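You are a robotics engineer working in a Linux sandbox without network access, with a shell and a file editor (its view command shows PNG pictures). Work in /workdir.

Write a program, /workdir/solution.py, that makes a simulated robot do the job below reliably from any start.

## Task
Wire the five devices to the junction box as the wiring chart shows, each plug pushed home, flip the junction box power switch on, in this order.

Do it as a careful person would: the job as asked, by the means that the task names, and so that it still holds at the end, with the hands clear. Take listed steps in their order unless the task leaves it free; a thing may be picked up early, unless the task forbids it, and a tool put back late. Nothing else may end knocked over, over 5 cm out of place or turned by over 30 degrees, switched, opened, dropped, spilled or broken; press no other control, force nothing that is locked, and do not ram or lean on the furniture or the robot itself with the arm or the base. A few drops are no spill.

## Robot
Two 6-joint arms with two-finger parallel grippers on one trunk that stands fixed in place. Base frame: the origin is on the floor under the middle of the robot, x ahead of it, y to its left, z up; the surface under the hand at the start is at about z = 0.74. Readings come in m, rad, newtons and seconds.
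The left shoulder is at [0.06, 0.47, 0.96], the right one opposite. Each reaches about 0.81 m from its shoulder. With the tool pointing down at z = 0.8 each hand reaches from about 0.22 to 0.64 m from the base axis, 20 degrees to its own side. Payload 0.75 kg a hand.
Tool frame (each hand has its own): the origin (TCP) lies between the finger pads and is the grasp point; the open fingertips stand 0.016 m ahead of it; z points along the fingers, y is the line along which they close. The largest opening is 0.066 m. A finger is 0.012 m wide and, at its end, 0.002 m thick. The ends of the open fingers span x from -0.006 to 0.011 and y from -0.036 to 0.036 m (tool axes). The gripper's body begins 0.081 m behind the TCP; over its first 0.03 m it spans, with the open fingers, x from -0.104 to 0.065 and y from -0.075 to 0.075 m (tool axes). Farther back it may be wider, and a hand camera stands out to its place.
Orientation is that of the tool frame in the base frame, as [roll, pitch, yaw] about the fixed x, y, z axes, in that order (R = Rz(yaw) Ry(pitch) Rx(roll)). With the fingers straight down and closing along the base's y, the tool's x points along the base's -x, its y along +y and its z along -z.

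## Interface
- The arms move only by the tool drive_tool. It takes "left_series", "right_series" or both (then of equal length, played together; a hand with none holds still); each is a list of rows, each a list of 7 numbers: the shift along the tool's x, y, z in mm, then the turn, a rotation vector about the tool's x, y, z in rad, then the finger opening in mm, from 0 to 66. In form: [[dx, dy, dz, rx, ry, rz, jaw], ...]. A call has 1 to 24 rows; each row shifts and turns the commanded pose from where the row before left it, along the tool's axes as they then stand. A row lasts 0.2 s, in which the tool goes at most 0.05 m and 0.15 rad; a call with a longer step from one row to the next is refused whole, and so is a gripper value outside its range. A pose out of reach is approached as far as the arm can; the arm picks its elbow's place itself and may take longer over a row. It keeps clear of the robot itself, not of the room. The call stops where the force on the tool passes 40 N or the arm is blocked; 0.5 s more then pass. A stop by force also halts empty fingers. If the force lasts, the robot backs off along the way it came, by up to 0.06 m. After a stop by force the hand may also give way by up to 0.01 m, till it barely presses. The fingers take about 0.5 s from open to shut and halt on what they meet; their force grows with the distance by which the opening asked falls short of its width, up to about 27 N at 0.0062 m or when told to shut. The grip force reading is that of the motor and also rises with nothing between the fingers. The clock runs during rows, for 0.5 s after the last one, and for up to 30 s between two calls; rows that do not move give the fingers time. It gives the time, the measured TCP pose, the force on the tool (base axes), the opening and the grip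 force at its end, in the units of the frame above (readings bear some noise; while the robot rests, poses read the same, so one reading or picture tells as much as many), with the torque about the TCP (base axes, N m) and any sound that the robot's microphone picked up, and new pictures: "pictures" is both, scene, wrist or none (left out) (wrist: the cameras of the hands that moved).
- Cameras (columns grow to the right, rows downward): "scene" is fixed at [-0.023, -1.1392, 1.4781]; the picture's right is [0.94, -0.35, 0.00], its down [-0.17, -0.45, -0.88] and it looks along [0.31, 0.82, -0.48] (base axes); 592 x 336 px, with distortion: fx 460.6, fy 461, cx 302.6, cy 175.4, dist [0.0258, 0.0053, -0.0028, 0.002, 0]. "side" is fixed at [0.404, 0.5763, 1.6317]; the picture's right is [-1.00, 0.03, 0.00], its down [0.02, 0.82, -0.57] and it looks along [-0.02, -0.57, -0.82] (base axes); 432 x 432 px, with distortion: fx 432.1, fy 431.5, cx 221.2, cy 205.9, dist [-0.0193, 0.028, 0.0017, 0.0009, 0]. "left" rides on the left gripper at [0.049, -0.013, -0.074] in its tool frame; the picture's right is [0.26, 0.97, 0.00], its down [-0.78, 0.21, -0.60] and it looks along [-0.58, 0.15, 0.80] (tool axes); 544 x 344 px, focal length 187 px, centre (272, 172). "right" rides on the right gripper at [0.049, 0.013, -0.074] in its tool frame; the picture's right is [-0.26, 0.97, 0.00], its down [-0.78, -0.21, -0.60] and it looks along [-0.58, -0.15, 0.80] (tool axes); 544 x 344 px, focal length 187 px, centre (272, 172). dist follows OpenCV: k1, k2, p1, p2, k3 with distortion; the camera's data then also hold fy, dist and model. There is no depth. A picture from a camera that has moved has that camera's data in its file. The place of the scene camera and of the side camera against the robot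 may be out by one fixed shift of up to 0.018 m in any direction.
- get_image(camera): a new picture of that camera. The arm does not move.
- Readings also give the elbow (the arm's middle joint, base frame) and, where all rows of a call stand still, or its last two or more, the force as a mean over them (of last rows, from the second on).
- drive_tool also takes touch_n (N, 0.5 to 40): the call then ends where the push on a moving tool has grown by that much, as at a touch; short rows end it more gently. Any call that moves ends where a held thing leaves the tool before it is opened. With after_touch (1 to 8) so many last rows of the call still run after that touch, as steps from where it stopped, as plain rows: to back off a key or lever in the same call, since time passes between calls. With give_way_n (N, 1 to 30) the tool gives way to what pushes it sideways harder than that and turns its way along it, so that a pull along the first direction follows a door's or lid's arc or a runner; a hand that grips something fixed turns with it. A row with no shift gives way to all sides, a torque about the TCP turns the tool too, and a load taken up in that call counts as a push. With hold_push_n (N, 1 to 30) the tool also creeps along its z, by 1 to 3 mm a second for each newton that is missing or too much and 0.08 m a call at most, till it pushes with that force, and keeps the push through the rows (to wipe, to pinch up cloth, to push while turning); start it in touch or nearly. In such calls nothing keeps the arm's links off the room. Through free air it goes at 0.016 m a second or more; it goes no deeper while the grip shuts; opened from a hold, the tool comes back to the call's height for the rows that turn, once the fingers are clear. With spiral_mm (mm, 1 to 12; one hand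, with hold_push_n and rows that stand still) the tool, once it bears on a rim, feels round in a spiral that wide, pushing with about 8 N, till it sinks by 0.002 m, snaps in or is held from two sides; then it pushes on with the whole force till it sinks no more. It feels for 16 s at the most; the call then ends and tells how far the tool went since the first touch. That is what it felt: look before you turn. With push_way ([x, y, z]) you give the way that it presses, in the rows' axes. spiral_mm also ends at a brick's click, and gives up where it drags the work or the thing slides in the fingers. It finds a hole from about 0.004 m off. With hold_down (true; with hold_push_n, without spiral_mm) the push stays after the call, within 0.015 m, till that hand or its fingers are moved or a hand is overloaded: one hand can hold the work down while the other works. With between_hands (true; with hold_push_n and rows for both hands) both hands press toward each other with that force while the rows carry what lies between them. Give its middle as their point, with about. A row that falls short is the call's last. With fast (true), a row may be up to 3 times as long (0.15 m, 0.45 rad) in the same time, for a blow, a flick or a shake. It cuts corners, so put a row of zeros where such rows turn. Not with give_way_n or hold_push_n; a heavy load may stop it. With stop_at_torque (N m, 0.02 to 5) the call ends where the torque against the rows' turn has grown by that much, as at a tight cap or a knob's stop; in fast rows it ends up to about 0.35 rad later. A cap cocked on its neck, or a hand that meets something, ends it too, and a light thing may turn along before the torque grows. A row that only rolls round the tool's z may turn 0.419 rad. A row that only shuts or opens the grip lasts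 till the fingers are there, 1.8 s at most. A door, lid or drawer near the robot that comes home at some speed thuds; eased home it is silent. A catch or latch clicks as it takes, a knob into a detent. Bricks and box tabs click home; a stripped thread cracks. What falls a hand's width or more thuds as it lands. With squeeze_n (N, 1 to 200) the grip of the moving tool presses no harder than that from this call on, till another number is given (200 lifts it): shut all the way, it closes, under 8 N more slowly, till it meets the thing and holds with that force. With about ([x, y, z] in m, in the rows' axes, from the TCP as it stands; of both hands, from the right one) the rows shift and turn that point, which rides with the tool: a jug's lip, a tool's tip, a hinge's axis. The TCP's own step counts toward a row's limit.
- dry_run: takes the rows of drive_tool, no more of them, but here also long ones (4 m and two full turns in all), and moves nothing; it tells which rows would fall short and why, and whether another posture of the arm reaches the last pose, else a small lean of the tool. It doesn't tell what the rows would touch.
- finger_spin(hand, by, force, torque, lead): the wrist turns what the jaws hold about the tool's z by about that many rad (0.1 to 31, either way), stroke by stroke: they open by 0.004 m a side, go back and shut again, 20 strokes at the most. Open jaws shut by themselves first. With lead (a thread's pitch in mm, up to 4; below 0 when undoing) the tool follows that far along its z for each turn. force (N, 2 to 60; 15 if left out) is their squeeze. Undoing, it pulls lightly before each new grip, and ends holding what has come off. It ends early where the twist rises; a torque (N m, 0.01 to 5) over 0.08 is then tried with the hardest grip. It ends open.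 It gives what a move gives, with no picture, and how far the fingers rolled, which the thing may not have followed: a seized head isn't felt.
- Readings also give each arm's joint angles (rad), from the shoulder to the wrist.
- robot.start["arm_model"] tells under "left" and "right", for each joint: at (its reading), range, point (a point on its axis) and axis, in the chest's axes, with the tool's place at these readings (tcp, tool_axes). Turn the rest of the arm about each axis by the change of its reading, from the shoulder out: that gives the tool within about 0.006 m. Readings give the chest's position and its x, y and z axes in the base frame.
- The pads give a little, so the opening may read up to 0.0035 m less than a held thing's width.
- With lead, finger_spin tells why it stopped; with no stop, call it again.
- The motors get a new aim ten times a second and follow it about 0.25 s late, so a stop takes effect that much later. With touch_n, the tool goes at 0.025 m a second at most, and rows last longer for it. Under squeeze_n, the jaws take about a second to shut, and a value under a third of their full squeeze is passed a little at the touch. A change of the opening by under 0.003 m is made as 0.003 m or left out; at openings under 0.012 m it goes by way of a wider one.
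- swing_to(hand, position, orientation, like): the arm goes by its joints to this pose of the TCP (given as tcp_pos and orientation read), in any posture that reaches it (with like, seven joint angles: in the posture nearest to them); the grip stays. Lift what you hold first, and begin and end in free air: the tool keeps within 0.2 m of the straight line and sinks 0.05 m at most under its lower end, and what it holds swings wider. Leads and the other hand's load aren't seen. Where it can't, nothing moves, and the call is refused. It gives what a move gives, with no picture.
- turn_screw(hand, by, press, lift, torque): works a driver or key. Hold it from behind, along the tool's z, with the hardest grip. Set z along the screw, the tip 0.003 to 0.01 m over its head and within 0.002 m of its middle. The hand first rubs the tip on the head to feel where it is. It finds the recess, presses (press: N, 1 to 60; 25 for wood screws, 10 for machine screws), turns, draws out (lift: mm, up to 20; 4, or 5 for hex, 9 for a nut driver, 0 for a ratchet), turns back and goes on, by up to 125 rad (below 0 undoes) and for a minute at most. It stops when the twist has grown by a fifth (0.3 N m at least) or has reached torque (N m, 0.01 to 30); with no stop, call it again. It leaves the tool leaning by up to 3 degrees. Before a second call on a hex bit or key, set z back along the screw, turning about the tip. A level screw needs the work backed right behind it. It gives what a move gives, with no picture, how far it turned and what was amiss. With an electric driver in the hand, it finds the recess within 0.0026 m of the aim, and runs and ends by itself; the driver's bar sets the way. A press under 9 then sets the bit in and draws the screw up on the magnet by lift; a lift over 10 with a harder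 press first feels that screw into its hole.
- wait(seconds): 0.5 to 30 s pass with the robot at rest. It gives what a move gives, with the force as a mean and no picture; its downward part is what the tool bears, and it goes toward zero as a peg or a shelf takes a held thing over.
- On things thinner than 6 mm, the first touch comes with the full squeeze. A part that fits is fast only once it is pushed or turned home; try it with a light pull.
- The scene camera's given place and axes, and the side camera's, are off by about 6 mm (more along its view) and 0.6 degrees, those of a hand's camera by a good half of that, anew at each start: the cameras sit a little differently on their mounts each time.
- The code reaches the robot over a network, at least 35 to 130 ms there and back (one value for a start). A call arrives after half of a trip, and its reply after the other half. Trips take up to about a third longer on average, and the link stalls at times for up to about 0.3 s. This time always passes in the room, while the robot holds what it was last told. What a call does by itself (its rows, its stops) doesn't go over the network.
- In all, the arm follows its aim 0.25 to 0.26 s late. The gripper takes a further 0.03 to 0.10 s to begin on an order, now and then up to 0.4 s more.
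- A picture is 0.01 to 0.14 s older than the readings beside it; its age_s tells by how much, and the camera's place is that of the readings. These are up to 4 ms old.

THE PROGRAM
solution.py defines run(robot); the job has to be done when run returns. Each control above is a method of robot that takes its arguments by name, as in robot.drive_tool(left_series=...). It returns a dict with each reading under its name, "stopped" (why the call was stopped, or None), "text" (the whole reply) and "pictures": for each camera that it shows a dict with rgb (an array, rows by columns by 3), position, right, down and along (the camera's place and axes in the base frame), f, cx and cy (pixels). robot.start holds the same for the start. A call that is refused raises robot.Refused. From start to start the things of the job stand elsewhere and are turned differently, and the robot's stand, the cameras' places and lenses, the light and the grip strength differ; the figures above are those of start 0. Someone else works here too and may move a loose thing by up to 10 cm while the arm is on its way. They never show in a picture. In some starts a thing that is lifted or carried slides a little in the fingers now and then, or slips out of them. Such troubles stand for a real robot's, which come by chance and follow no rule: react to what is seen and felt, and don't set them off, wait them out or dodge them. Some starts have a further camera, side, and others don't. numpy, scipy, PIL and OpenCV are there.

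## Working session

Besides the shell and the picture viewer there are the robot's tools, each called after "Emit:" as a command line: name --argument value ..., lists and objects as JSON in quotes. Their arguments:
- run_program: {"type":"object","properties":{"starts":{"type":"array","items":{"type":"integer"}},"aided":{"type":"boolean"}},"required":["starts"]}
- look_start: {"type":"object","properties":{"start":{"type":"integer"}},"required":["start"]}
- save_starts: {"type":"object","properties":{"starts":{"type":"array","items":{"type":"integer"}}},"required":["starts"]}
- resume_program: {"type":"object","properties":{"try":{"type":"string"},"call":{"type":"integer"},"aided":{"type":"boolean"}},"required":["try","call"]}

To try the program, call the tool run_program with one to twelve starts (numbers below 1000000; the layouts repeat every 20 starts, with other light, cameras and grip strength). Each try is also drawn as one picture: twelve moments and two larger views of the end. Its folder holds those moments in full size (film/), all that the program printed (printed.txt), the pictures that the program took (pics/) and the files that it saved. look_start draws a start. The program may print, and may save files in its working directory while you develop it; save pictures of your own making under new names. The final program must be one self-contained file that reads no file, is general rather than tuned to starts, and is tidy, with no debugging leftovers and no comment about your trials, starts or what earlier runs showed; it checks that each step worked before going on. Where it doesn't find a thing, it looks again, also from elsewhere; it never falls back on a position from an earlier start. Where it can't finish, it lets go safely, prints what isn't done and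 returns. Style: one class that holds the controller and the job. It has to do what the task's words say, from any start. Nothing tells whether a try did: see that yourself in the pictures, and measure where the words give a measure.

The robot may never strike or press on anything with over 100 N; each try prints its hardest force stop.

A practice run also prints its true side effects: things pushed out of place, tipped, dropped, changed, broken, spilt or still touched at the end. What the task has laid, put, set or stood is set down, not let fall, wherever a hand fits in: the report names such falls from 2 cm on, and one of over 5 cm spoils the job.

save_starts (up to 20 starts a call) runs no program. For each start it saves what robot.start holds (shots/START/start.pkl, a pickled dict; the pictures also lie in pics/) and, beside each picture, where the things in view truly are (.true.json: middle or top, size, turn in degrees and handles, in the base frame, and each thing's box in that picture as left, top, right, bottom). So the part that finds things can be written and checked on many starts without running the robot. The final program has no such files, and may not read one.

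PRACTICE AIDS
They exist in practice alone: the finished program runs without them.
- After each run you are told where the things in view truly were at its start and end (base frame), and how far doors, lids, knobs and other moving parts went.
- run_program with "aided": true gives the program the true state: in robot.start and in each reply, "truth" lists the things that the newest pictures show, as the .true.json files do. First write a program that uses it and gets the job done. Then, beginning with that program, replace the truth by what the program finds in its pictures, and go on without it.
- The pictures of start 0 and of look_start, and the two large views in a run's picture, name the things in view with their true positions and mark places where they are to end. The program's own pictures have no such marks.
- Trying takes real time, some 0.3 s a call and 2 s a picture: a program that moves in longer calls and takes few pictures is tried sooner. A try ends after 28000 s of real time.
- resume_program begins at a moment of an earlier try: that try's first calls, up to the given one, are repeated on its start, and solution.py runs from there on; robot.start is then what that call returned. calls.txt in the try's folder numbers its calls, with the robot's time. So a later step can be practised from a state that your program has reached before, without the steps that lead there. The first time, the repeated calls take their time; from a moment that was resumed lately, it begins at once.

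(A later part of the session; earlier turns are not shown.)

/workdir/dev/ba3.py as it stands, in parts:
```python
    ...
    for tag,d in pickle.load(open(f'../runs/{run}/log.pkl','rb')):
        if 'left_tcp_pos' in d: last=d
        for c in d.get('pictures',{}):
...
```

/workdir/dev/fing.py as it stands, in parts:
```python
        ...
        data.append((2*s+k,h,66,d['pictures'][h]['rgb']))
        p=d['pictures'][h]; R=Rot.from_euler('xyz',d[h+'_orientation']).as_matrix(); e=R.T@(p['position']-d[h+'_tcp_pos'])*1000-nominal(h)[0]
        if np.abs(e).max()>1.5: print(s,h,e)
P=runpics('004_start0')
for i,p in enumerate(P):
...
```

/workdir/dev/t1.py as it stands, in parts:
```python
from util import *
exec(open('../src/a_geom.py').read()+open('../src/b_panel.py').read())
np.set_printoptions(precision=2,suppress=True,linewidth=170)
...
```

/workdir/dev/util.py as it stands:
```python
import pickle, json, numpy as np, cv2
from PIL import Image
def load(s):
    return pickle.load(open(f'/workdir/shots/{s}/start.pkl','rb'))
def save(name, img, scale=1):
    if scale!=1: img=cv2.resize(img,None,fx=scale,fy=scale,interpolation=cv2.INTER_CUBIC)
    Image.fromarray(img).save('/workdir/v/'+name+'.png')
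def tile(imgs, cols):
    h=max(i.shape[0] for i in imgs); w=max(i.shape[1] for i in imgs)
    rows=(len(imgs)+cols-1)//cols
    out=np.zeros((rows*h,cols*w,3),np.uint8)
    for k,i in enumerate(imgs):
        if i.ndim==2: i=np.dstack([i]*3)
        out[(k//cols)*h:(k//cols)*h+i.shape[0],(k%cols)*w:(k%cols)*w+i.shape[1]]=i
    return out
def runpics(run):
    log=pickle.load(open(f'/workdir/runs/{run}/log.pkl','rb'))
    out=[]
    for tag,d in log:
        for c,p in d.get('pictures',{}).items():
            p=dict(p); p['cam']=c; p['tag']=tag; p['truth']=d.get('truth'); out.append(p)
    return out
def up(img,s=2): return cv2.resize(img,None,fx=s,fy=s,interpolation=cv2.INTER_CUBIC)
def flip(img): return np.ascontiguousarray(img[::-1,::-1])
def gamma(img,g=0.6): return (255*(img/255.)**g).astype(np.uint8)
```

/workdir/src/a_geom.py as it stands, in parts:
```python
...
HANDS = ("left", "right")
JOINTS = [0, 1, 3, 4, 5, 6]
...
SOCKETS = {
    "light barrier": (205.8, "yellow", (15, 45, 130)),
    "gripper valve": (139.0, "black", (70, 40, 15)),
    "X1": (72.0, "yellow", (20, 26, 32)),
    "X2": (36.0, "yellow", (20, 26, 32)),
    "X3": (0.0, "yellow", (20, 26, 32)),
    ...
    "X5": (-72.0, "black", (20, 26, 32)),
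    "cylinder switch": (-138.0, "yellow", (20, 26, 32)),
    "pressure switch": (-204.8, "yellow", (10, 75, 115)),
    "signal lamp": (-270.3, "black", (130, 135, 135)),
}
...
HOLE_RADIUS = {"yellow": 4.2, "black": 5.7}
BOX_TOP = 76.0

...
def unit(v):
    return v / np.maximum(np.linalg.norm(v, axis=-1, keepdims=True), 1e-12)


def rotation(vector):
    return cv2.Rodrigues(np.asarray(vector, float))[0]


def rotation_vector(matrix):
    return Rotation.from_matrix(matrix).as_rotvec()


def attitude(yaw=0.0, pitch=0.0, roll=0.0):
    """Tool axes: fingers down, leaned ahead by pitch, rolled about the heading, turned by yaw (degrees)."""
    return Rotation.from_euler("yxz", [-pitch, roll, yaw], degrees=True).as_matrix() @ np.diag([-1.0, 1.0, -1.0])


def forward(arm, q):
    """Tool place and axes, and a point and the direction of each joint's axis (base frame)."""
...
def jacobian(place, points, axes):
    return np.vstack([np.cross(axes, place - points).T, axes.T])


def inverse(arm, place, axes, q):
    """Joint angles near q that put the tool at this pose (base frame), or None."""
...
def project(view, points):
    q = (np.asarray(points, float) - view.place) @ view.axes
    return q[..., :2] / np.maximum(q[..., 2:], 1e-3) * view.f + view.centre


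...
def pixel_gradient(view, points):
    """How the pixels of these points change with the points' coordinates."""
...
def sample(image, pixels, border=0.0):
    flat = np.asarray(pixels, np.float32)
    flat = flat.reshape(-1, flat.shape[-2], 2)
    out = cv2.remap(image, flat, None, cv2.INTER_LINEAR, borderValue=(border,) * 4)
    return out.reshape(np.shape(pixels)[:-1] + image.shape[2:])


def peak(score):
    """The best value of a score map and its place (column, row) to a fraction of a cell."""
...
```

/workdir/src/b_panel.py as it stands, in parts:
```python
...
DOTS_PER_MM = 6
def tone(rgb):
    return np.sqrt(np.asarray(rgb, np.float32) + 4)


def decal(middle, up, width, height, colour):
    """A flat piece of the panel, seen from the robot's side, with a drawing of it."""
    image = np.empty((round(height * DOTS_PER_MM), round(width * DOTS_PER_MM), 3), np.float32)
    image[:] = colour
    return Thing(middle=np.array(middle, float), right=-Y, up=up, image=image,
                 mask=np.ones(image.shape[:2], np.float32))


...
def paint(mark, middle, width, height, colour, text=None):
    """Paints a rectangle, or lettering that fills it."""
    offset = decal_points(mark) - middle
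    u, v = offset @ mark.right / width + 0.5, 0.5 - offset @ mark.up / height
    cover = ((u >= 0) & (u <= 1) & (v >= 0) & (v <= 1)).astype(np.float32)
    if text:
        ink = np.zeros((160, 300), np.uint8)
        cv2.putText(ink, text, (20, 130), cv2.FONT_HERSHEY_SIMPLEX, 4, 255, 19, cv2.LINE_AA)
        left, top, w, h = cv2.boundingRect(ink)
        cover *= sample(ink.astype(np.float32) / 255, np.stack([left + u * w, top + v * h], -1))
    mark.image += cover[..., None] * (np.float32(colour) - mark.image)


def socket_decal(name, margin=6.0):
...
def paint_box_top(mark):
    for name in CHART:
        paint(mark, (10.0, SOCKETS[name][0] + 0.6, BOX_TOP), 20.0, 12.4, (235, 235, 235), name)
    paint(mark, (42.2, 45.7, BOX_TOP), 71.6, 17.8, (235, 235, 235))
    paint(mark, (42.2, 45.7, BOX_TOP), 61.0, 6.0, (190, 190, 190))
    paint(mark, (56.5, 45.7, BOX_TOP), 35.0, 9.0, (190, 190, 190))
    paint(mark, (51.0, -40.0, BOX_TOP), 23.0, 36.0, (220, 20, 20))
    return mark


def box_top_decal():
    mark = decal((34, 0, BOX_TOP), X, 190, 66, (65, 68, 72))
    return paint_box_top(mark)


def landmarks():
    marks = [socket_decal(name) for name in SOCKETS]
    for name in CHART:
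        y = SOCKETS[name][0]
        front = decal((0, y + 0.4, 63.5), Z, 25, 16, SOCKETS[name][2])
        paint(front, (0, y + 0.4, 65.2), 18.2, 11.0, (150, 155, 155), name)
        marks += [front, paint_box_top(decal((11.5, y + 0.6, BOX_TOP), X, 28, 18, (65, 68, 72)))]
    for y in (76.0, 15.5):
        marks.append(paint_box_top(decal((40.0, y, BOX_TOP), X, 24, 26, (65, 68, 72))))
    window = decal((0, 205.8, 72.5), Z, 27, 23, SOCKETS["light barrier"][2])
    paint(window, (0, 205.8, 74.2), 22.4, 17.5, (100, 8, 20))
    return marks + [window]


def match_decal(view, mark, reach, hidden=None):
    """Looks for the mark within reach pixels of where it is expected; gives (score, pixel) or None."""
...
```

```bash
cd /workdir/src; python3 - <<'EOF'
import re
s=open('a_geom.py').read()
s=s.replace('(205.8,','(205.4,').replace('(139.0,','(138.3,').replace('(-138.0,','(-138.3,').replace('(-204.8,','(-205.4,').replace('(-270.3,','(-270.5,').replace('BOX_TOP = 76.0','BOX_TOP = 76.2')
open('a_geom.py','w').write(s)
s=open('b_panel.py').read()
s=s.replace('''        left, top, w, h = cv2.boundingRect(ink)
''','''        left, top, w, h = cv2.boundingRect(ink)
        if text.endswith("1"):
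            cv2.line(ink, (left + w - 40, 130), (left + w + 14, 130), 255, 19)
            left, top, w, h = cv2.boundingRect(ink)
''')
s=s.replace('(10.0, SOCKETS[name][0] + 0.6, BOX_TOP)','(9.8, SOCKETS[name][0] - 0.3, BOX_TOP)').replace('(0, y + 0.4, 65.2)','(0, y - 0.35, 65.0)').replace('y + 0.4, 63.5','y, 63.5').replace('11.5, y + 0.6','11.5, y')
s=s.replace('42.2, 45.7','41.7, 45.3').replace('56.5, 45.7','56.0, 45.3')
s=s.replace('''    window = decal((0, 205.8, 72.5), Z, 27, 23, SOCKETS["light barrier"][2])
    paint(window, (0, 205.8, 74.2), 22.4, 17.5, (100, 8, 20))
    return marks + [window]''','    return marks')
s+='''
def find_box_top(view, hidden):
    """Searches the box's top over camera tilts; gives (score, tilt, where its middle lies in the view's frame)."""
    top = box_top_decal()
    step = 2.5
    drawn = tone(cv2.resize(top.image, None, fx=1 / (step * DOTS_PER_MM), fy=1 / (step * DOTS_PER_MM),
                            interpolation=cv2.INTER_AREA))
    drawn = cv2.GaussianBlur(drawn, (0, 0), 0.8)
    x, y = np.mgrid[720:340:-step, 450:-450:-step]
    level = np.stack([x, y, np.full(x.shape, 740 + BOX_TOP)], -1)
    image = cv2.GaussianBlur(view.tone, (0, 0), 1.0)
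    image[hidden > 0.5] = tone((65, 68, 72))
    found = []
    for tilt in itertools.product(np.radians([-6, -3, 0, 3, 6]), repeat=3):
        tilted = Thing(**{**vars(view), "axes": rotation(tilt) @ view.axes})
        score, place = peak(cv2.matchTemplate(sample(image, project(tilted, level), 8.0), drawn, cv2.TM_CCOEFF_NORMED))
        column, row = place + (np.array(drawn.shape[1::-1]) - 1) / 2
        found.append((score, tilted, level[0, 0] - step * (row * X + column * Y) - top.middle))
    return max(found, key=lambda f: f[0])


# ---------------------------------------------------------------- the fingers

# Edges of a finger near its tip (mm in the tool frame, y from the pad), and which way they face.
FINGER_EDGES = [((-2.0, 0.2, 14.1), (-16.3, 4.1, -25.0), 16, -1), ((5.6, 0.0, 15.8), (0.9, 0.0, 15.8), 4, -1),
                ((8.2, 3.3, 14.2), (12.8, 12.3, -7.4), 12, 1)]
FINGER_PARTS = [[(-2, 0, 16), (8, 0, 16), (-2, 3, 16), (8, 3, 16), (-19, 4, -30), (17, 4, -30), (14, 16, -14), (-12, 16, -14)],
                [(-14, 3, -14), (14, 3, -14), (14, 36, -14), (-14, 36, -14), (-26, 5, -60), (20, 5, -60), (20, 42, -60),
                 (-26, 42, -60), (18, 42, -28), (18, 5, -28)]]


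def finger_mask(view, gap, margin=4):
    """1 where the fingers hide the scene; the view is in the tool frame."""
    mask = np.zeros(view.tone.shape[:2], np.uint8)
    for side, part in itertools.product((1, -1), FINGER_PARTS):
        corners = (np.array(part) + gap / 2 * Y) * (1, side, 1)
        cv2.fillConvexPoly(mask, cv2.convexHull(project(view, corners).round().astype(np.int32)), 1)
    return cv2.dilate(mask, np.ones((2 * margin + 1,) * 2, np.uint8)).astype(np.float32)


def edge_offsets(image, pixels, normals, reach, weigh=None):
    """How far along each normal the image rises most steeply, and by how much it rises."""
    steps = np.arange(-reach - 1, reach + 1.01, 0.25)
    profile = sample(image, pixels[:, None] + steps[:, None] * normals[:, None])
    rise, steps = profile[:, 8:] - profile[:, :-8], steps[4:-4]
    best = (rise * (weigh(profile[:, :-8]) if weigh else 1)).argmax(1)
    height = rise[np.arange(len(best)), best]
    weight = np.maximum(rise - 0.7 * height[:, None], 0) * (np.abs(steps - steps[best, None]) < 1.6)
    return weight @ steps / (weight.sum(1) + 1e-9), height


def fit_mount(view, gap):
    """Moves the view (tool frame) till the open fingers' edges lie on their outline; gives the share that fits."""
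    points, tangents, signs = [], [], []
    for side, (a, b, count, sign) in itertools.product((1, -1), FINGER_EDGES):
        points.append((np.linspace(a, b, count) + gap / 2 * Y) * (1, side, 1))
        tangents.append(np.tile(np.subtract(b, a) * (1, side, 1), (count, 1)))
        signs.append(np.full(count, sign * side))
    points, tangents, signs = map(np.concatenate, (points, tangents, signs))
    image = cv2.GaussianBlur(view.tone.max(2), (0, 0), 0.6)
    prior, moved = 1 / np.array([3.5, 3.5, 3.5, 0.006, 0.006, 0.006]) ** 2, np.zeros(6)
    for reach in (26, 26, 18, 12, 8, 5, 3, 2, 2):
        pixels, gradient = project(view, points), pixel_gradient(view, points)
        along = unit(np.einsum("nij,nj->ni", gradient, tangents))
        normals = np.c_[along[:, 1], -along[:, 0]] * signs[:, None]
        offset, height = edge_offsets(image, pixels, normals, reach, lambda inside: inside < 9)
        pull = np.einsum("ni,nij->nj", normals, gradient)
        j = np.c_[-pull, np.cross(pull, points - view.place)]
        step = np.zeros(6)
        for _ in range(6):
            weight = (height > 1.5) / (1 + ((offset - j @ step) / (0.2 * reach)) ** 2) / 0.25
            step = np.linalg.solve(j.T @ (j * weight[:, None]) + np.diag(prior), j.T @ (weight * offset) - prior * moved)
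        moved += step
        view.place, view.axes = view.place + step[:3], rotation(step[3:]) @ view.axes
    return np.mean((height > 1.5) & (np.abs(offset) < 0.7))

'''
open('b_panel.py','w').write(s)
EOF
cat > d_ctrl.py <<'EOF'

# ---------------------------------------------------------------- the robot

FRICTION_PLAY = np.array([0.0060, 0.0120, 0.0060, 0.0020, 0.0020, 0.0025])  # rad a joint's aim leads it by
OFFSET_SPREAD = np.radians([2.0, 1.0, 1.0, 3.0, 3.0, 3.0])
LONGEST_REACH = 592.0


class Wiring:
    """Wires the devices to the junction box and switches it on. Lengths are in mm, in the panel's frame."""

    def __init__(self, robot):
        self.robot = robot
        self.marks = landmarks()
        self.sightings = []
        self.origin, self.heading = np.array([0.0, 0.0, 740.0]), 0.0
        self.arms = [self.build_arm(hand) for hand in HANDS]
        self.take_readings(robot.start)
        for arm in self.arms:
            arm.aim = forward(arm, arm.q)[:2]

    def build_arm(self, hand):
        start = self.robot.start
        model = start["arm_model"][hand]
        chest = 1000 * np.array(start["chest position"])
        picture = start["pictures"][hand]
        tool = Rotation.from_euler("xyz", start[hand + "_orientation"]).as_matrix()
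        return Thing(
            hand=hand, side=1 if hand == "left" else -1, jaw=66.0,
            at=np.array(model["at"])[JOINTS], limits=np.array(model["range"])[JOINTS],
            points=1000 * np.array(model["point"])[JOINTS] + chest, axes=unit(np.array(model["axis"])[JOINTS]),
            tcp=1000 * np.array(model["tcp"]) + chest,
            tool=Rotation.from_matrix(np.array(model["tool_axes"]).T).as_matrix(),
            offsets=np.zeros(6), bias=np.zeros(6), lens_shift=np.zeros(6), q=None,
            mount=(1000 * tool.T @ (picture["position"] - np.array(start[hand + "_tcp_pos"])),
                   tool.T @ Rotation.from_matrix(np.c_[picture["right"], picture["down"], picture["along"]]).as_matrix()))

    # ------------------------------------------------------------ readings and frames

    def take_readings(self, reply):
        self.reply = reply
        for arm in self.arms:
            q = np.array(reply[arm.hand + "_joint angles"])[JOINTS]
            place = 1000 * np.array(reply[arm.hand + "_tcp_pos"])
            finer = inverse(arm, place, Rotation.from_euler("xyz", reply[arm.hand + "_orientation"]).as_matrix(), q)
            arm.q = finer if finer is not None and np.abs(finer - q).max() < 0.004 else q
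            arm.gap = 1000 * reply[arm.hand + "_finger_gap"]
            arm.force = np.array(reply[arm.hand + "_wrist_force"])

    def to_panel(self, place, axes):
        back = rotation(-self.heading * Z)
        return back @ (place - self.origin), back @ axes

    def to_base(self, place, axes):
        turn = rotation(self.heading * Z)
        return turn @ place + self.origin, turn @ axes

    def pose(self, arm, q=None):
        return self.to_panel(*forward(arm, (arm.q if q is None else q) + arm.offsets)[:2])

    def joints_for(self, arm, place, axes):
        """The joint readings at which the tool truly has this pose, or None if it is out of reach."""
        place, axes = self.to_base(np.asarray(place, float), axes)
        wrist = place - np.linalg.norm(arm.tcp - arm.points[4]) * axes[:, 2]
        if np.linalg.norm(wrist - arm.points[1]) > LONGEST_REACH:
            return None
        q = inverse(arm, place, axes, arm.q + arm.offsets)
        if q is None:
            return None
        q -= arm.offsets
        return q if np.all((q > arm.limits[:, 0] + 0.05) & (q < arm.limits[:, 1] - 0.05)) else None

    def look(self, arm):
        picture = self.robot.get_image(camera=arm.hand)["pictures"][arm.hand]
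        view = Thing(arm=arm, q=arm.q.copy(), gap=arm.gap, rgb=picture["rgb"], tone=tone(picture["rgb"]), f=picture["f"],
                     centre=np.array([picture["cx"], picture["cy"]]) - 0.5, picture=picture)
        return self.place_view(view)

    def place_view(self, view):
        place, axes = self.pose(view.arm, view.q)
        mount = self.in_hand(view)
        view.place, view.axes = place + axes @ mount.place, axes @ mount.axes
        return view

    @staticmethod
    def in_hand(view):
        """The view with the camera's pose in the tool frame."""
        place, axes = view.arm.mount
        shift = view.arm.lens_shift
        return Thing(**{**vars(view), "place": place + shift[:3], "axes": rotation(shift[3:]) @ axes})

    def hidden(self, view, margin=4):
        return finger_mask(self.in_hand(view), view.gap, margin)

    # ------------------------------------------------------------ calibration

    def calibrate_mount(self, views):
        """Finds how the camera sits on the hand from the outline of the open fingers."""
        view = self.in_hand(views[0])
        view.tone = np.median([v.tone for v in views], axis=0)
        share = fit_mount(view, view.gap)
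        if share > 0.6:
            view.arm.mount, view.arm.lens_shift = (view.place, view.axes), np.zeros(6)
        return share > 0.6

    def sight_marks(self, view, reach, least=0.7):
        hidden = self.hidden(view)
        found = [(mark.middle, match_decal(view, mark, reach, hidden)) for mark in self.marks]
        found = [(point, match[1]) for point, match in found if match and match[0] > least]
        return np.array([f[0] for f in found]).reshape(-1, 3), np.array([f[1] for f in found]).reshape(-1, 2)

    def calibrate(self, tolerance=1.0):
        """Fits the joints' zero offsets, the cameras' mounts and the panel's place to the landmarks seen."""
        lens = [0.7, 0.7, 0.7, 0.005, 0.005, 0.005]
        prior = 1 / np.r_[OFFSET_SPREAD, lens, OFFSET_SPREAD, lens, 500, 500, 4, 0.02] ** 2
        for scale in (8, 4, 2, 1, 1):
            state = np.concatenate([np.r_[a.offsets, a.lens_shift] for a in self.arms] + [self.origin, [self.heading]])
            normal, pull = np.diag(prior), -prior * (state - np.r_[np.zeros(24), state[24:26], 740, 0])
            for view, points, pixels in self.sightings:
                self.place_view(view)
                _, tool, joint_points, joint_axes = forward(view.arm, view.q + view.arm.offsets)
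                joint_points, joint_axes = (np.array(v) for v in zip(*map(self.to_panel, joint_points, joint_axes)))
                tool, back = rotation(-self.heading * Z) @ tool, rotation(-self.heading * Z)
                motion = np.zeros((len(points), 28, 3))
                k = 12 * self.arms.index(view.arm)
                motion[:, k:k + 6] = -np.cross(joint_axes, points[:, None] - joint_points)
                motion[:, k + 6:k + 9] = -tool.T
                motion[:, k + 9:k + 12] = -np.cross(tool.T, (points - view.place)[:, None])
                motion[:, 24:27] = back.T
                motion[:, 27] = np.cross(Z, points)
                j = np.einsum("nij,nkj->nik", pixel_gradient(view, points), motion).reshape(-1, 28)
                error = pixels - project(view, points)
                weight = np.repeat(1 / (1 + (error ** 2).sum(1) / (scale * tolerance) ** 2), 2)
                normal += j.T @ (j * weight[:, None])
                pull += j.T @ (weight * error.ravel())
            state += np.linalg.solve(normal, pull)
            for arm, values in zip(self.arms, state[:24].reshape(2, 12)):
                arm.offsets, arm.lens_shift = values[:6], values[6:]
            self.origin, self.heading = state[24:27], state[27]
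        for view, _, _ in self.sightings:
            self.place_view(view)

    def acquire(self, view):
        """Finds the panel in a view whose pose may be out by some degrees; gives the landmarks seen and the origin."""
        raw = Thing(**vars(view))
        raw.place, raw.axes = self.to_base(view.place, view.axes)
        score, guess, origin = find_box_top(raw, self.hidden(view))
        guess.place = guess.place - origin
        for reach in (6, 4, 3):
            points, pixels = self.sight_marks(guess, reach, 0.65)
            if score < 0.5 or len(points) < 5:
                return None
            resect(guess, points, pixels, reach / 3)
        good = np.linalg.norm(project(guess, points) - pixels, axis=1) < 1.5
        return (points[good], pixels[good], origin) if good.sum() >= 6 else None

    # ------------------------------------------------------------ motion

    def rows_to(self, arm, place, axes, step):
        """Rows that take the arm's aim straight to this pose (base frame)."""
        start, now = arm.aim
        turn = rotation_vector(now.T @ axes)
        count = max(1, int(np.ceil(max(np.linalg.norm(place - start) / step, np.linalg.norm(turn) / min(0.14, step / 200)))))
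        rows = []
        for _ in range(count):
            rows.append([float(v) for v in (*(now.T @ (place - start) / count), *(turn / count), arm.jaw)])
            now = now @ rotation(turn / count)
        arm.aim = place, axes
        return rows

    def play(self, arm, rows, **options):
        for k in range(0, len(rows), 24):
            self.take_readings(self.robot.drive_tool(**{arm.hand + "_series": rows[k:k + 24]}, **options))
            if self.reply["stopped"]:
                arm.aim = forward(arm, arm.q + arm.bias)[:2]
                return False
        return True

    def drive_joints(self, arm, targets, step=40.0):
        """Passes through these joint readings, each aim leading by the joints' friction."""
        rows, before = [], arm.q
        for q in targets:
            way = np.clip((q - before) / 0.0015, -1, 1)
            rows += self.rows_to(arm, *forward(arm, q + arm.bias + FRICTION_PLAY * way)[:2], step)
            last, before = before if len(targets) > 1 else arm.q, q
        done = self.play(arm, rows)
        aimed = inverse(arm, *arm.aim, arm.q)
        if done and aimed is not None:
            lead = aimed - arm.q
            moved = np.abs(arm.q - last) > 0.001
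            arm.bias = np.where(moved, lead - FRICTION_PLAY * np.sign(arm.q - last),
                                np.clip(arm.bias, lead - FRICTION_PLAY, lead + FRICTION_PLAY))
        return done

    def move(self, arm, *poses, step=40.0, within=None, tries=6):
        """Goes through these poses; with within, corrects the last one till the tool is that near."""
        targets = [self.joints_for(arm, *pose) for pose in poses]
        if any(q is None for q in targets):
            return False
        if not self.drive_joints(arm, targets, step):
            return False
        for _ in range(tries if within else 0):
            if np.linalg.norm(self.pose(arm)[0] - poses[-1][0]) < within:
                break
            self.drive_joints(arm, targets[-1:], step)
        return True

    def grip(self, arm, opening):
        arm.jaw = float(opening)
        self.play(arm, [[0.0] * 6 + [arm.jaw]] * 2)
EOF
cat >> b_panel.py <<'EOF'

def resect(view, points, pixels, tolerance):
    """Moves the view a little so that the points fall on their pixels."""
    prior, moved = 1 / np.array([15, 15, 8, 0.06, 0.06, 0.06]) ** 2, np.zeros(6)
    for _ in range(6):
        gradient, error = pixel_gradient(view, points), pixels - project(view, points)
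        j = np.concatenate([-gradient, np.cross(gradient, (points - view.place)[:, None])], -1).reshape(-1, 6)
        weight = np.repeat(4 / (1 + (error ** 2).sum(1) / tolerance ** 2), 2)
        step = np.linalg.solve(j.T @ (j * weight[:, None]) + np.diag(prior), j.T @ (weight * error.ravel()) - prior * moved)
        moved += step
        view.place, view.axes = view.place + step[:3], rotation(step[3:]) @ view.axes

EOF
cd ../dev; cat > t2.py <<'EOF'
from util import *
exec(''.join(open('../src/'+f).read() for f in('a_geom.py','b_panel.py','d_ctrl.py')))
np.set_printoptions(precision=2,suppress=True,linewidth=170)
import time
class R: pass
def mk(w,arm,p):
    return w.place_view(Thing(arm=arm,q=arm.q.copy(),gap=arm.gap,rgb=p['rgb'],tone=tone(p['rgb']),f=p['f'],centre=np.array([271.5,171.5]),picture=p))
r=R(); r.start=load(0); w=Wiring(r); V=[]
for tag,d in pickle.load(open('../runs/003_start0/log.pkl','rb')):
    if 'left_tcp_pos' in d: w.take_readings(d)
    for c,p in d['pictures'].items():
        if c in HANDS: V.append(mk(w,w.arms[HANDS.index(c)],p))
for a in w.arms:
    m0=a.mount; print(w.calibrate_mount([v for v in V if v.arm is a]),a.mount[0]-m0[0],rotation_vector(a.mount[1]@m0[1].T)*1000)
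for v in V: w.place_view(v)
for i in (8,9,12,13,27,28,31):
    t=time.time(); r=w.acquire(V[i]); print(i,r and (len(r[0]),r[2]),time.time()-t)
    if r and i in(12,27): w.sightings.append((V[i],r[0],r[1])); org=r[2]
w.origin=org; w.calibrate(3); w.calibrate()
def rep():
    e=np.concatenate([np.linalg.norm(project(v,a)-b,axis=1) for v,a,b in w.sightings])
    print(len(e),np.percentile(e,[50,90,99]),w.origin,np.degrees(w.heading),[(np.degrees(a.offsets),a.lens_shift*[1,1,1,1e3,1e3,1e3]) for a in w.arms])
rep()
for reach in (8,4):
    for v in V: w.place_view(v)
    w.sightings=[(v,*w.sight_marks(v,reach)) for v in V]; w.sightings=[s for s in w.sightings if len(s[1])]
    w.calibrate(); rep()
# finer joint readings from the given camera pose
for a in w.arms:
    ms=[]
    for v in V:
        if v.arm is a:
            p,Rr=forward(a,v.q)[:2]; v.C=Rotation.from_matrix(np.c_[v.picture['right'],v.picture['down'],v.picture['along']]).as_matrix()
            ms.append(np.r_[Rr.T@(1000*v.picture['position']-p),rotation_vector(Rr.T@v.C)])
    ms=np.array(ms); print(ms.mean(0),ms.std(0)*[1,1,1,1e3,1e3,1e3]); m=ms.mean(0)
    for v in V:
        if v.arm is a:
            Rr=v.C@rotation(m[3:]).T; v.q=inverse(a,1000*v.picture['position']-Rr@m[:3],Rr,v.q)
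w.calibrate(); rep()
ims=[]
for i in (3,27):
    im=gamma(V[i].rgb,.5); im[...,0]=np.where(w.hidden(V[i],0)>0,im[...,0]//2+100,im[...,0]); ims.append(flip(im))
P=runpics('004_start0'); w.arms[1].gap=14; v=mk(w,w.arms[1],P[4]); im=gamma(v.rgb,.5); im[...,0]=np.where(w.hidden(v,0)>0,im[...,0]//2+100,im[...,0]); ims.append(flip(im))
save('a',tile(ims,3))
EOF
python3 t2.py
```

```text
True [ 0.05 -2.1   0.51] [-7.09 -0.66  0.08]
True [-2.26  6.99 -0.32] [-2.42 -2.45 -2.04]
8 None 1.101515531539917
9 None 1.2275390625
12 (10, array([477.23, -59.37, 740.  ])) 1.3299438953399658
13 (20, array([487.88, -52.27, 740.  ])) 1.4582958221435547
27 (7, array([494.31, -42.35, 740.  ])) 1.1979501247406006
28 (12, array([474.07, -49.29, 740.  ])) 1.450944423675537
31 (17, array([472.26, -44.1 , 740.  ])) 1.4508538246154785
17 [0.18 0.29 0.46] [471.41 -53.35 740.07] 0.06302165355739785 [(array([ 0.51, -0.06,  0.02, -0.59,  0.69, -1.01]), array([ 0.  ,  0.  , -0.01, -0.13, -0.04,  0.15])), (array([-0.2 ,  0.09,  0.03, -1.73, -0.39, -0.78]), array([-0.  , -0.  ,  0.01,  0.1 , -0.18, -0.12]))]
94 [0.28 0.58 0.83] [468.52 -49.44 738.85] 0.31599822939932565 [(array([-0.69, -0.03,  0.09,  1.13,  1.28, -1.96]), array([ 0.03, -0.15, -0.23, -1.55,  0.14,  0.65])), (array([ 2.08,  0.27, -0.07, -4.62, -0.91,  2.35]), array([-0.08,  0.07,  0.09,  1.82, -0.29,  0.12]))]
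213 [0.34 0.73 1.1 ] [469.21 -48.18 739.8 ] 0.6382178465083521 [(array([-0.86, -0.21,  0.32,  1.23,  1.25, -1.88]), array([ 0.14, -0.44, -0.41, -2.51, -0.73,  1.28])), (array([ 2.19,  0.38, -0.32, -4.86, -0.75,  2.16]), array([-0.06,  0.18,  0.03, -1.23, -0.91, -0.15]))]
[ 48.41 -12.46 -74.32  -0.54  -0.42   1.26] [0.27 0.26 0.4  1.43 1.25 0.74]
[ 48.84  13.06 -73.95  -0.45  -0.58   1.76] [0.23 0.16 0.23 1.   1.68 1.51]
213 [0.42 1.11 2.05] [468.36 -48.45 740.12] 0.5113140220032899 [(array([-0.76, -0.18,  0.3 ,  1.24,  1.22, -1.97]), array([-0.02, -0.09, -0.82, -3.23, -0.6 ,  0.55])), (array([ 2.23,  0.23, -0.13, -4.77, -0.87,  2.29]), array([-0.09,  0.17, -0.09,  0.44,  0.8 , -0.14]))]
```

View /workdir/v/a.png

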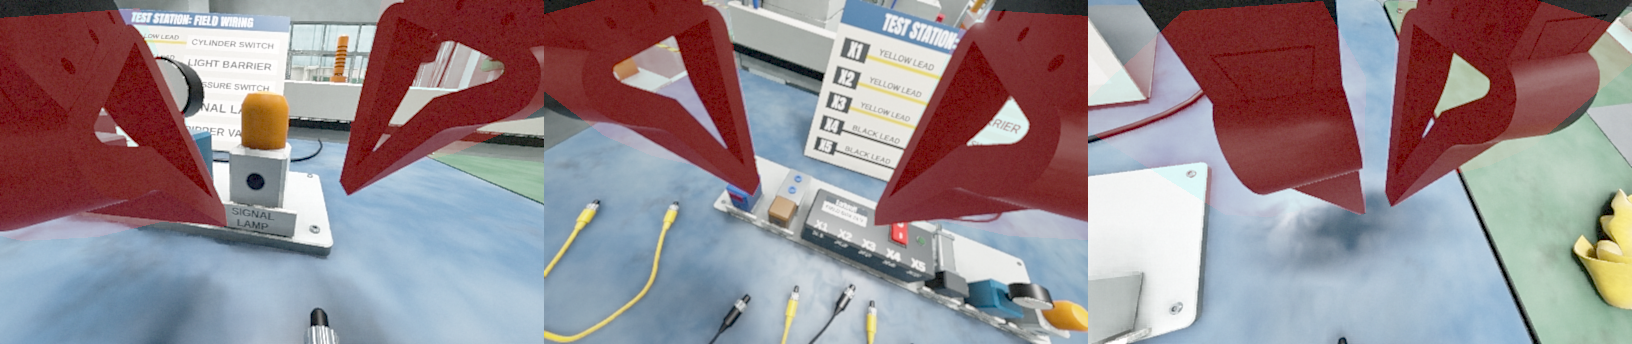

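```bash
cd /workdir/src; python3 - <<'EOF'
s=open('b_panel.py').read()
s=s.replace('''(-26, 5, -60), (20, 5, -60), (20, 42, -60),
                 (-26, 42, -60), (18, 42, -28), (18, 5, -28)]]''','''(-30, 5, -85), (20, 5, -80), (20, 42, -80),
                 (-30, 42, -85), (18, 42, -28), (18, 5, -28)]]''')
open('b_panel.py','w').write(s)
EOF
cat > e_setup.py <<'EOF'

    # ------------------------------------------------------------ finding the panel

    def rest_pose(self, arm):
        return self.to_panel(np.array([270.0, 440.0 * arm.side, 1010.0]), attitude(0, 10))

    def reachable(self, arm, place, yaw, pitch):
        """A pose near this one that the arm reaches, rolled toward its shoulder if need be."""
        for back, roll in itertools.product(range(0, 300, 25), (0, 12, 24)):
            pose = np.array(place, float) + back * arm.side * Y, attitude(yaw, pitch, -roll * arm.side)
            if self.joints_for(arm, *pose) is not None:
                return pose
        return self.rest_pose(arm)

    def find_panel(self):
        """Finds the panel and calibrates both arms on it."""
        for arm in self.arms:
            self.move(arm, self.rest_pose(arm))
        for arm in self.arms:
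            views = [self.look(arm)]
            for x, y, z, pitch in ((430, 90, 950, 20), (400, 0, 940, 25), (430, 170, 930, 20), (380, -60, 980, 10)):
                self.move(arm, self.reachable(arm, self.to_panel(np.array([x, y * arm.side + 40, z]), Z)[0], 0, pitch))
                views.append(self.look(arm))
                self.calibrate_mount(views)
                found = self.acquire(self.place_view(views[-1]))
                if found:
                    break
            else:
                return False
            if not self.sightings:
                self.origin = found[2]
            self.sightings.append((views[-1], *found[:2]))
            self.calibrate(3)
            self.calibrate()
            for x, y, z, yaw, pitch in ((-45, 40, 150, 12, 22), (-45, -20, 95, 0, 35), (-45, 70, 85, -15, 35),
                                        (-45, 190, 85, 0, 30), (-45, 200, 150, -25, 20), (-60, 200, 250, 15, 0)):
                self.move(arm, self.reachable(arm, (x, y * arm.side, z), yaw * arm.side, pitch))
                views.append(self.look(arm))
                self.sightings.append((views[-1], *self.sight_marks(views[-1], 9)))
                self.calibrate()
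            self.calibrate_mount(views)
            self.calibrate()
            self.move(arm, self.rest_pose(arm))
        self.sightings = [(view, *self.sight_marks(view, 3)) for view, _, _ in self.sightings]
        self.calibrate()
        return True
EOF
cd ..; cat > dev/hooks.py <<'EOF'

import pickle, time
np.set_printoptions(precision=2, suppress=True, linewidth=170)
class Dev(Wiring):
    def __init__(self, robot):
        self.views = []; self.trace = []
        super().__init__(robot)
    def look(self, arm, *a, **k):
        v = super().look(arm, *a, **k); self.views.append(v); v.t = self.reply['t']; v.n = len(self.views) - 1; v.truth = self.reply.get('truth'); return v
    def take_readings(self, reply):
        super().take_readings(reply)
        self.trace.append(dict(t=reply['t'], text=reply['text'], q=[a.q.copy() for a in self.arms], aim=[getattr(a, 'aim', None) for a in self.arms], F=[np.r_[a.force, reply[a.hand + '_torque']] for a in self.arms], gap=[a.gap for a in self.arms]))
    def dump(self, name='state.pkl'):
        V = [Thing(**{k: x for k, x in vars(v).items() if k not in ('tone', 'picture')}) for v in self.views]
        pickle.dump(dict(views=V, arms=self.arms, origin=self.origin, heading=self.heading, trace=self.trace, sight=[(v.n, a, b) for v, a, b in self.sightings]), open(name, 'wb'))
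    def restore(self, name):
        S = pickle.load(open(name, 'rb')); self.arms = S['arms']; self.origin = S['origin']; self.heading = S['heading']
        for v in S['views']: v.tone = tone(v.rgb)
        self.old = S['views']; self.views = list(S['views']); self.sightings = [(S['views'][n], a, b) for n, a, b in S['sight']]
        return S
    def report(self):
        e = np.concatenate([np.linalg.norm(project(v, a) - b, axis=1) for v, a, b in self.sightings if len(a)])
        print('marks', [len(a) for _, a, _ in self.sightings], np.percentile(e, [50, 90, 99]), self.origin, np.degrees(self.heading).round(2))
        for a in self.arms: print(' ', a.hand, np.degrees(a.offsets), a.mount[0], a.lens_shift * [1, 1, 1, 1e3, 1e3, 1e3])
    def truth(self, cam='side'):
        d = self.robot.get_image(camera=cam); T = d['truth']; T = T['things'] if isinstance(T, dict) else T
        sw = [t for t in T if 'switch' in t['name']]
        if sw: self.O = 1000 * np.array(sw[0]['pivot']) - [46, -40, 79]
        return [(t['name'][0], 1000 * np.array(t['centre']) - self.O, t.get('yaw'), t.get('tilt')) for t in T if 'plug' in t['name']]
    def say(self, arm, tag=''):
        p, R = self.pose(arm)
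        extra = [l for l in self.reply['text'].split('\n') if not l.startswith(('left', 'right', 'chest', 't:'))]
        print(tag, 't', self.reply['t'], p, Rotation.from_matrix(R @ np.diag([-1., 1, -1])).as_euler('yxz', degrees=True), 'F', arm.force, 'gap', arm.gap, self.reply['stopped'], extra)
EOF
cat > dev/e4.py <<'EOF'
def run(robot):
    w = Dev(robot)
    print(w.find_panel()); w.report(); w.dump('calib.pkl'); print('calibrated at', w.reply['t'])
    T = w.truth()
    for t in T: print(t)
    arm = w.arms[1]
    _, c, yaw, _ = min(T, key=lambda t: np.linalg.norm(t[1] - [-71, -313, 7])); yaw += 90
    d = np.array([np.cos(np.radians(yaw)), np.sin(np.radians(yaw)), 0])
    R = attitude(yaw, 25); p = c - 6.5 * d; p[2] = 18.2
    arm.jaw = 30
    w.move(arm, (p + 80 * Z, R)); w.move(arm, (p + 25 * Z, R), within=1); w.say(arm, 'above'); w.look(arm)
    w.move(arm, (p, R), within=1, step=10); w.say(arm, 'down'); w.look(arm)
    w.grip(arm, 0); w.say(arm, 'shut'); w.look(arm)
    w.move(arm, (p + 50 * Z, R), step=15); w.say(arm, 'lifted'); w.look(arm); print(w.truth(arm.hand))
    R = attitude(0, 25); y = SOCKETS['pressure switch'][0]
    for gap in (25, 10, 4):
        p = np.array([-30.5 - gap, y, 46 + 11.7])
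        w.move(arm, (p, R), step=15, within=0.7); w.say(arm, 'near'); w.look(arm); print(w.truth(arm.hand))
    w.dump()
EOF
cat > dev/mk.sh <<'EOF'
#!/bin/bash
cd /workdir; cat src/*.py dev/hooks.py dev/$1.py > solution.py; python3 -m py_compile solution.py
EOF
chmod +x dev/mk.sh; dev/mk.sh e4
```

```text
(no output)
```

Emit:
run_program --starts '[0]' --aided true

```text
start 0: the program ran to its end; ended at 69 s after 81 calls; force stops 0; side effects: fw lead2 a is still touched; picture: runs/005_start0/film.png
truly, at the start (base frame, m): yellow lead middle [0.315, 0.275, 0.743]; yellow plug middle [0.381, 0.366, 0.747], turned -67.0 degrees; yellow plug middle [0.426, 0.26, 0.747], turned -67.0 degrees; black lead middle [0.304, -0.065, 0.745]; black plug middle [0.415, -0.05, 0.748], turned -113.0 degrees; black plug middle [0.375, -0.151, 0.748], turned -110.0 degrees; yellow lead middle [0.304, -0.424, 0.743]; yellow plug middle [0.399, -0.363, 0.747], turned -88.0 degrees; yellow plug middle [0.402, -0.479, 0.747], turned -88.0 degrees; black lead middle [0.239, 0.057, 0.744]; black plug middle [0.348, 0.089, 0.748], turned -106.0 degrees; black plug middle [0.317, -0.026, 0.749], turned -105.0 degrees; yellow lead middle [0.297, -0.05, 0.743]; yellow plug middle [0.382, 0.02, 0.747], turned -83.0 degrees; yellow plug middle [0.404, -0.095, 0.747], turned -84.0 degrees; junction box power switch middle [0.516, -0.09, 0.819], turned to -7.0 degrees (shut -7.0, open 7.0)
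truly, at the end (base frame, m): yellow lead middle [0.315, 0.275, 0.743]; yellow plug middle [0.381, 0.366, 0.747], turned -67.0 degrees; yellow plug middle [0.426, 0.26, 0.747], turned -67.0 degrees; black lead middle [0.304, -0.065, 0.745]; black plug middle [0.415, -0.05, 0.748], turned -113.0 degrees; black plug middle [0.375, -0.151, 0.748], turned -110.0 degrees; yellow lead middle [0.339, -0.334, 0.756]; yellow plug middle [0.443, -0.257, 0.785], turned -90.0 degrees; yellow plug middle [0.401, -0.467, 0.747], turned -134.0 degrees; black lead middle [0.239, 0.057, 0.744]; black plug middle [0.348, 0.089, 0.748], turned -106.0 degrees; black plug middle [0.317, -0.026, 0.749], turned -105.0 degrees; yellow lead middle [0.297, -0.05, 0.743]; yellow plug middle [0.382, 0.02, 0.747], turned -83.0 degrees; yellow plug middle [0.404, -0.095, 0.747], turned -84.0 degrees; junction box power switch middle [0.516, -0.09, 0.819], turned to -7.0 degrees (shut -7.0, open 7.0)
truly, parts that move: junction box power switch turns from -7 (shut) to 7 (open) degrees: -7 at the start, -7 to -7 on the way, -7 at the end
18.96] [-25.28  -0.03   2.13] F [4.6 3.4 5.2] gap 30.4 None []
shut t 48.2 [ -78.64 -311.2    18.7 ] [-24.99   0.08   2.68] F [0.6 2.7 9.1] gap 12.200000000000001 None []
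lifted t 49.5 [ -82.57 -317.57   64.47] [-23.93  -0.14   1.85] F [ 0.5  0.1 -0.6] gap 12.200000000000001 None []
[('y', array([-89., 416.,   7.]), -67.0, 90), ('y', array([-44., 310.,   7.]), -67.0, 90), ('b', array([-55.,   0.,   8.]), -113.0, 90), ('b', array([ -95., -101.,    8.]), -110.0, 90), ('y', array([ -77., -319.,   52.]), -88.0, 89), ('y', array([ -68., -430.,    7.]), -88.0, 90), ('b', array([-122.,  139.,    8.]), -106.0, 90), ('b', array([-153.,   24.,    9.]), -105.0, 88), ('y', array([-88.,  70.,   7.]), -83.0, 90), ('y', array([-66., -45.,   7.]), -84.0, 90)]
near t 56.9 [ -56.03 -205.6    58.62] [-24.69  -0.04  -0.01] F [-0.6  0.7 -1.6] gap 12.200000000000001 None []
[('y', array([-89., 416.,   7.]), -67.0, 90), ('y', array([-44., 310.,   7.]), -67.0, 90), ('b', array([-55.,   0.,   8.]), -113.0, 90), ('b', array([ -95., -101.,    8.]), -110.0, 90), ('y', array([ -49., -206.,   46.]), -90.0, 90), ('y', array([ -69., -418.,    7.]), -131.0, 90), ('b', array([-122.,  139.,    8.]), -106.0, 90), ('b', array([-153.,   24.,    9.]), -105.0, 88), ('y', array([-88.,  70.,   7.]), -83.0, 90), ('y', array([-66., -45.,   7.]), -84.0, 90)]
near t 62.5 [ -40.16 -205.83   57.99] [-25.18   0.02  -0.18] F [-1.   0.1 -0.9] gap 12.200000000000001 None []
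[('y', array([-89., 416.,   7.]), -67.0, 90), ('y', array([-44., 310.,   7.]), -67.0, 90), ('b', array([-55.,   0.,   8.]), -113.0, 90), ('b', array([ -95., -101.,    8.]), -110.0, 90), ('y', array([ -33., -206.,   45.]), -90.0, 90), ('y', array([ -69., -417.,    7.]), -133.0, 90), ('b', array([-122.,  139.,    8.]), -106.0, 90), ('b', array([-153.,   24.,    9.]), -105.0, 88), ('y', array([-88.,  70.,   7.]), -83.0, 90), ('y', array([-66., -45.,   7.]), -84.0, 90)]
near t 68.4 [ -34.28 -205.93   58.15] [-24.92  -0.1   -0.18] F [-0.6 -0.5  0.3] gap 12.200000000000001 None []
[('y', array([-89., 416.,   7.]), -67.0, 90), ('y', array([-44., 310.,   7.]), -67.0, 90), ('b', array([-55.,   0.,   8.]), -113.0, 90), ('b', array([ -95., -101.,    8.]), -110.0, 90), ('y', array([ -27., -207.,   45.]), -90.0, 90), ('y', array([ -69., -417.,    7.]), -134.0, 90), ('b', array([-122.,  139.,    8.]), -106.0, 90), ('b', array([-153.,   24.,    9.]), -105.0, 88), ('y', array([-88.,  70.,   7.]), -83.0, 90), ('y', array([-66., -45.,   7.]), -84.0, 90)]
```

```bash
cd /workdir/dev; head -20 ../runs/005_start0/printed.txt | cut -c1-200 | grep -v "^("; cat > lib.py <<'EOF'
from util import *
import glob
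exec(''.join(open(f).read() for f in sorted(glob.glob('/workdir/src/*.py')))+open('/workdir/dev/hooks.py').read())
def reload(run,name='state.pkl'):
    r=Thing(start=load(int(run.split('start')[1])%20)); w=Dev(r); w.S=w.restore(f'/workdir/runs/{run}/{name}'); return w
EOF
python3 -c "
from lib import *
w=reload('005_start0'); V=w.views[-7:]
save('a',tile([up(gamma(flip(V[i].rgb),.6)[110:344,150:400],2.4) for i in (0,1,2,3,5,6)],3))
"
```

```text
True
marks [14, 19, 11, 6, 3, 2, 6, 20, 19, 15, 7, 3, 3, 7] [0.25 0.61 1.69] [467.27 -48.86 738.54] 0.43
  left [-0.72 -0.16  0.44  1.27  1.07 -2.01] [ 48.27 -14.75 -73.94] [ 0.14 -0.01 -0.48 -2.71 -0.75  0.23]
  right [ 2.31  0.24  0.04 -4.89 -0.92  2.62] [ 46.77  19.62 -73.84] [0.19 0.1  0.01 1.74 2.12 0.36]
calibrated at 34.7
above t 43.2 [ -77.43 -312.8    44.2 ] [-25.14   0.22   1.89] F [ 1.   0.3 -0.2] gap 30.0 None []
down t 47.0 [ -77.24 -312.72   18.96] [-25.28  -0.03   2.13] F [4.6 3.4 5.2] gap 30.4 None []
shut t 48.2 [ -78.64 -311.2    18.7 ] [-24.99   0.08   2.68] F [0.6 2.7 9.1] gap 12.200000000000001 None []
lifted t 49.5 [ -82.57 -317.57   64.47] [-23.93  -0.14   1.85] F [ 0.5  0.1 -0.6] gap 12.200000000000001 None []
[('y', array([-89., 416.,   7.]), -67.0, 90), ('y', array([-44., 310.,   7.]), -67.0, 90), ('b', array([-55.,   0.,   8.]), -113.0, 90), ('b', array([ -95., -101.,    8.]), -110.0, 90), ('y', array([ 
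```

View /workdir/v/a.png

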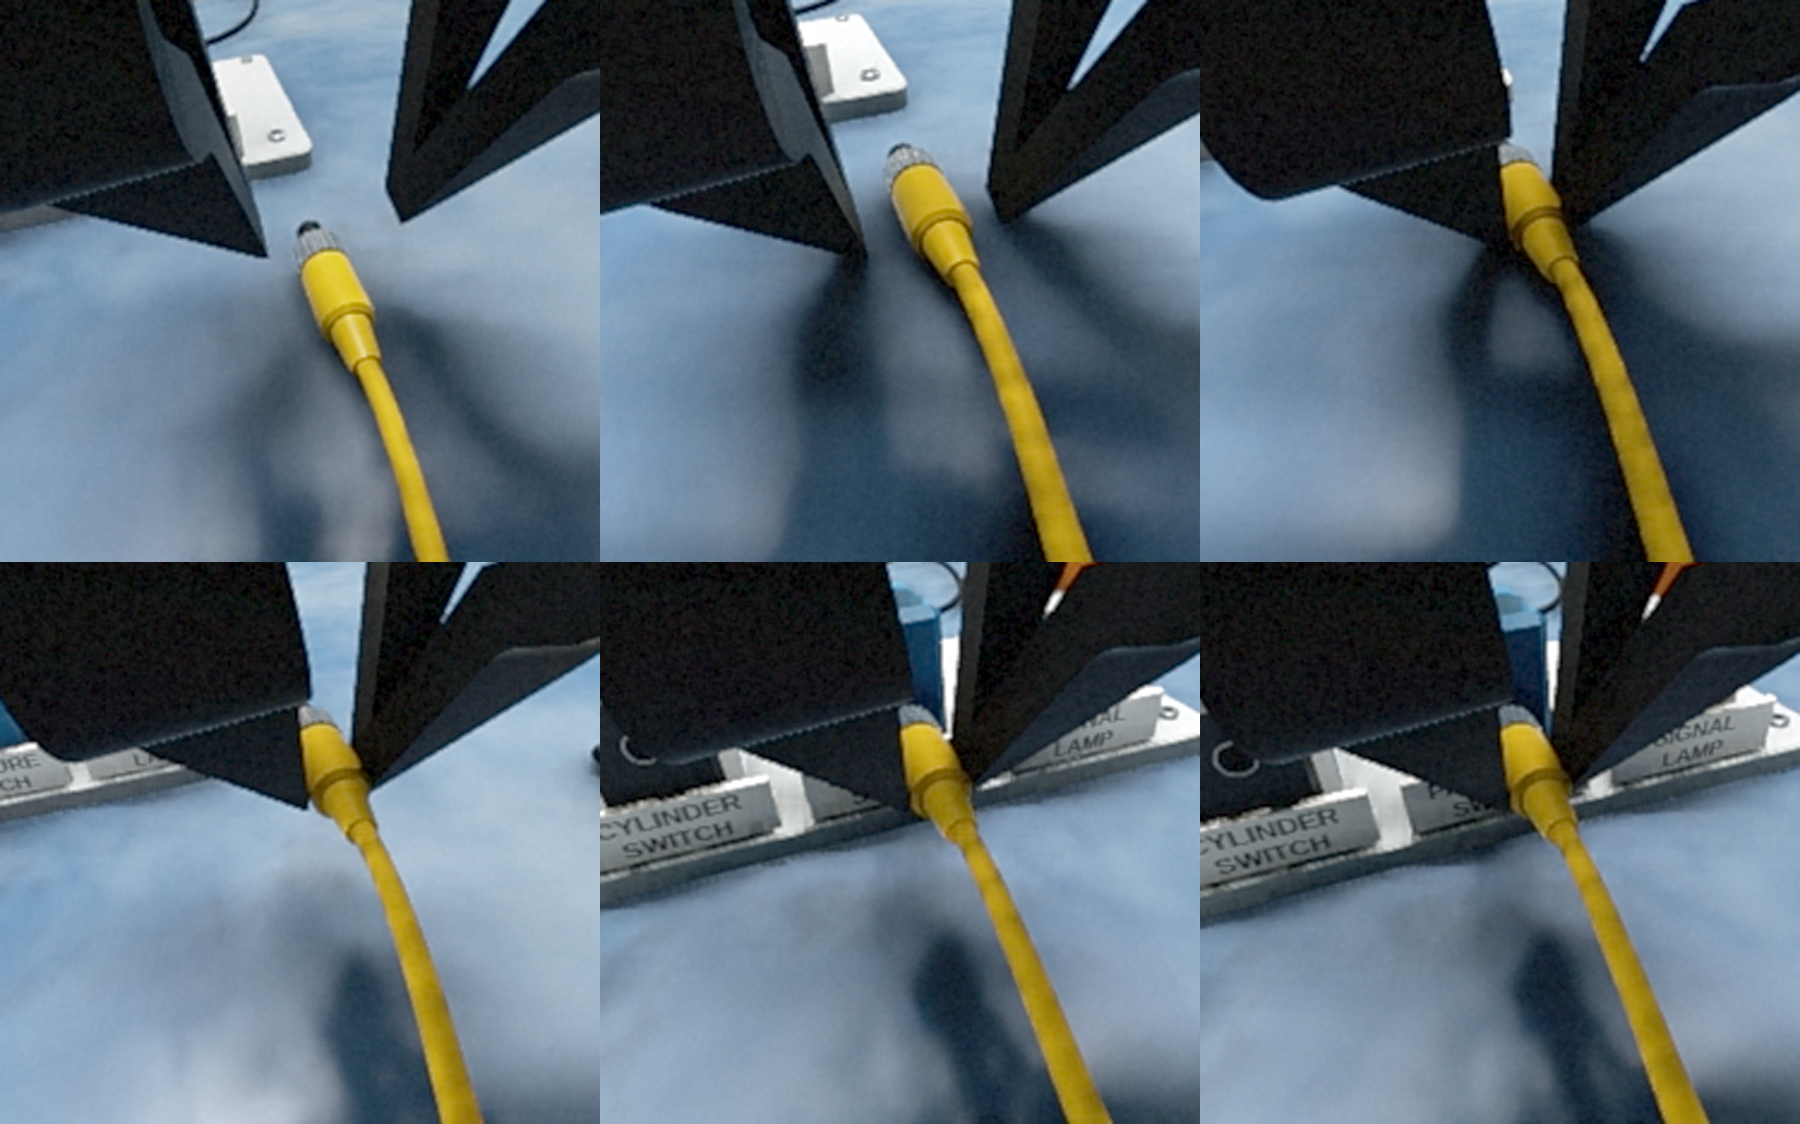

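```bash
cd /workdir; cat > dev/e5.py <<'EOF'
def run(robot):
    robot.start.setdefault('arm_model', None)
    w = Dev.__new__(Dev); w.robot = robot; w.marks = landmarks(); w.trace = []
    w.restore('/workdir/runs/005_start0/state.pkl'); w.take_readings(robot.start); w.O = np.array([470., -50, 740])
    arm = w.arms[1]
    for k in range(14):
        p, R = arm.aim
        w.play(arm, w.rows_to(arm, p + 3 * X, R, 3) + [[0.] * 6 + [0.]] * 2); w.say(arm, 'push %d' % (3 * k + 3))
        print('    lead', (inverse(arm, *arm.aim, arm.q) - arm.q) * 1000, 'tau', jacobian(*[forward(arm, arm.q)[i] * s for i, s in ((0, .001), (2, .001), (3, 1))]).T @ w.trace[-1]['F'][1],
              [t[1:] for t in w.truth(arm.hand) if t[1][2] > 20])
        if w.reply['stopped']: break
    w.grip(arm, 26); w.look(arm)
    p, R = w.pose(arm); w.move(arm, (p + [-10, 0, 50], R)); w.look(arm); print([t[1:] for t in w.truth(arm.hand) if t[1][2] > 20])
    w.dump()
EOF
dev/mk.sh e5; tail -3 runs/005_start0/calls.txt
```

```text
79 68.4 s drive_tool
80 68.5 s get_image
81 68.5 s get_image
```

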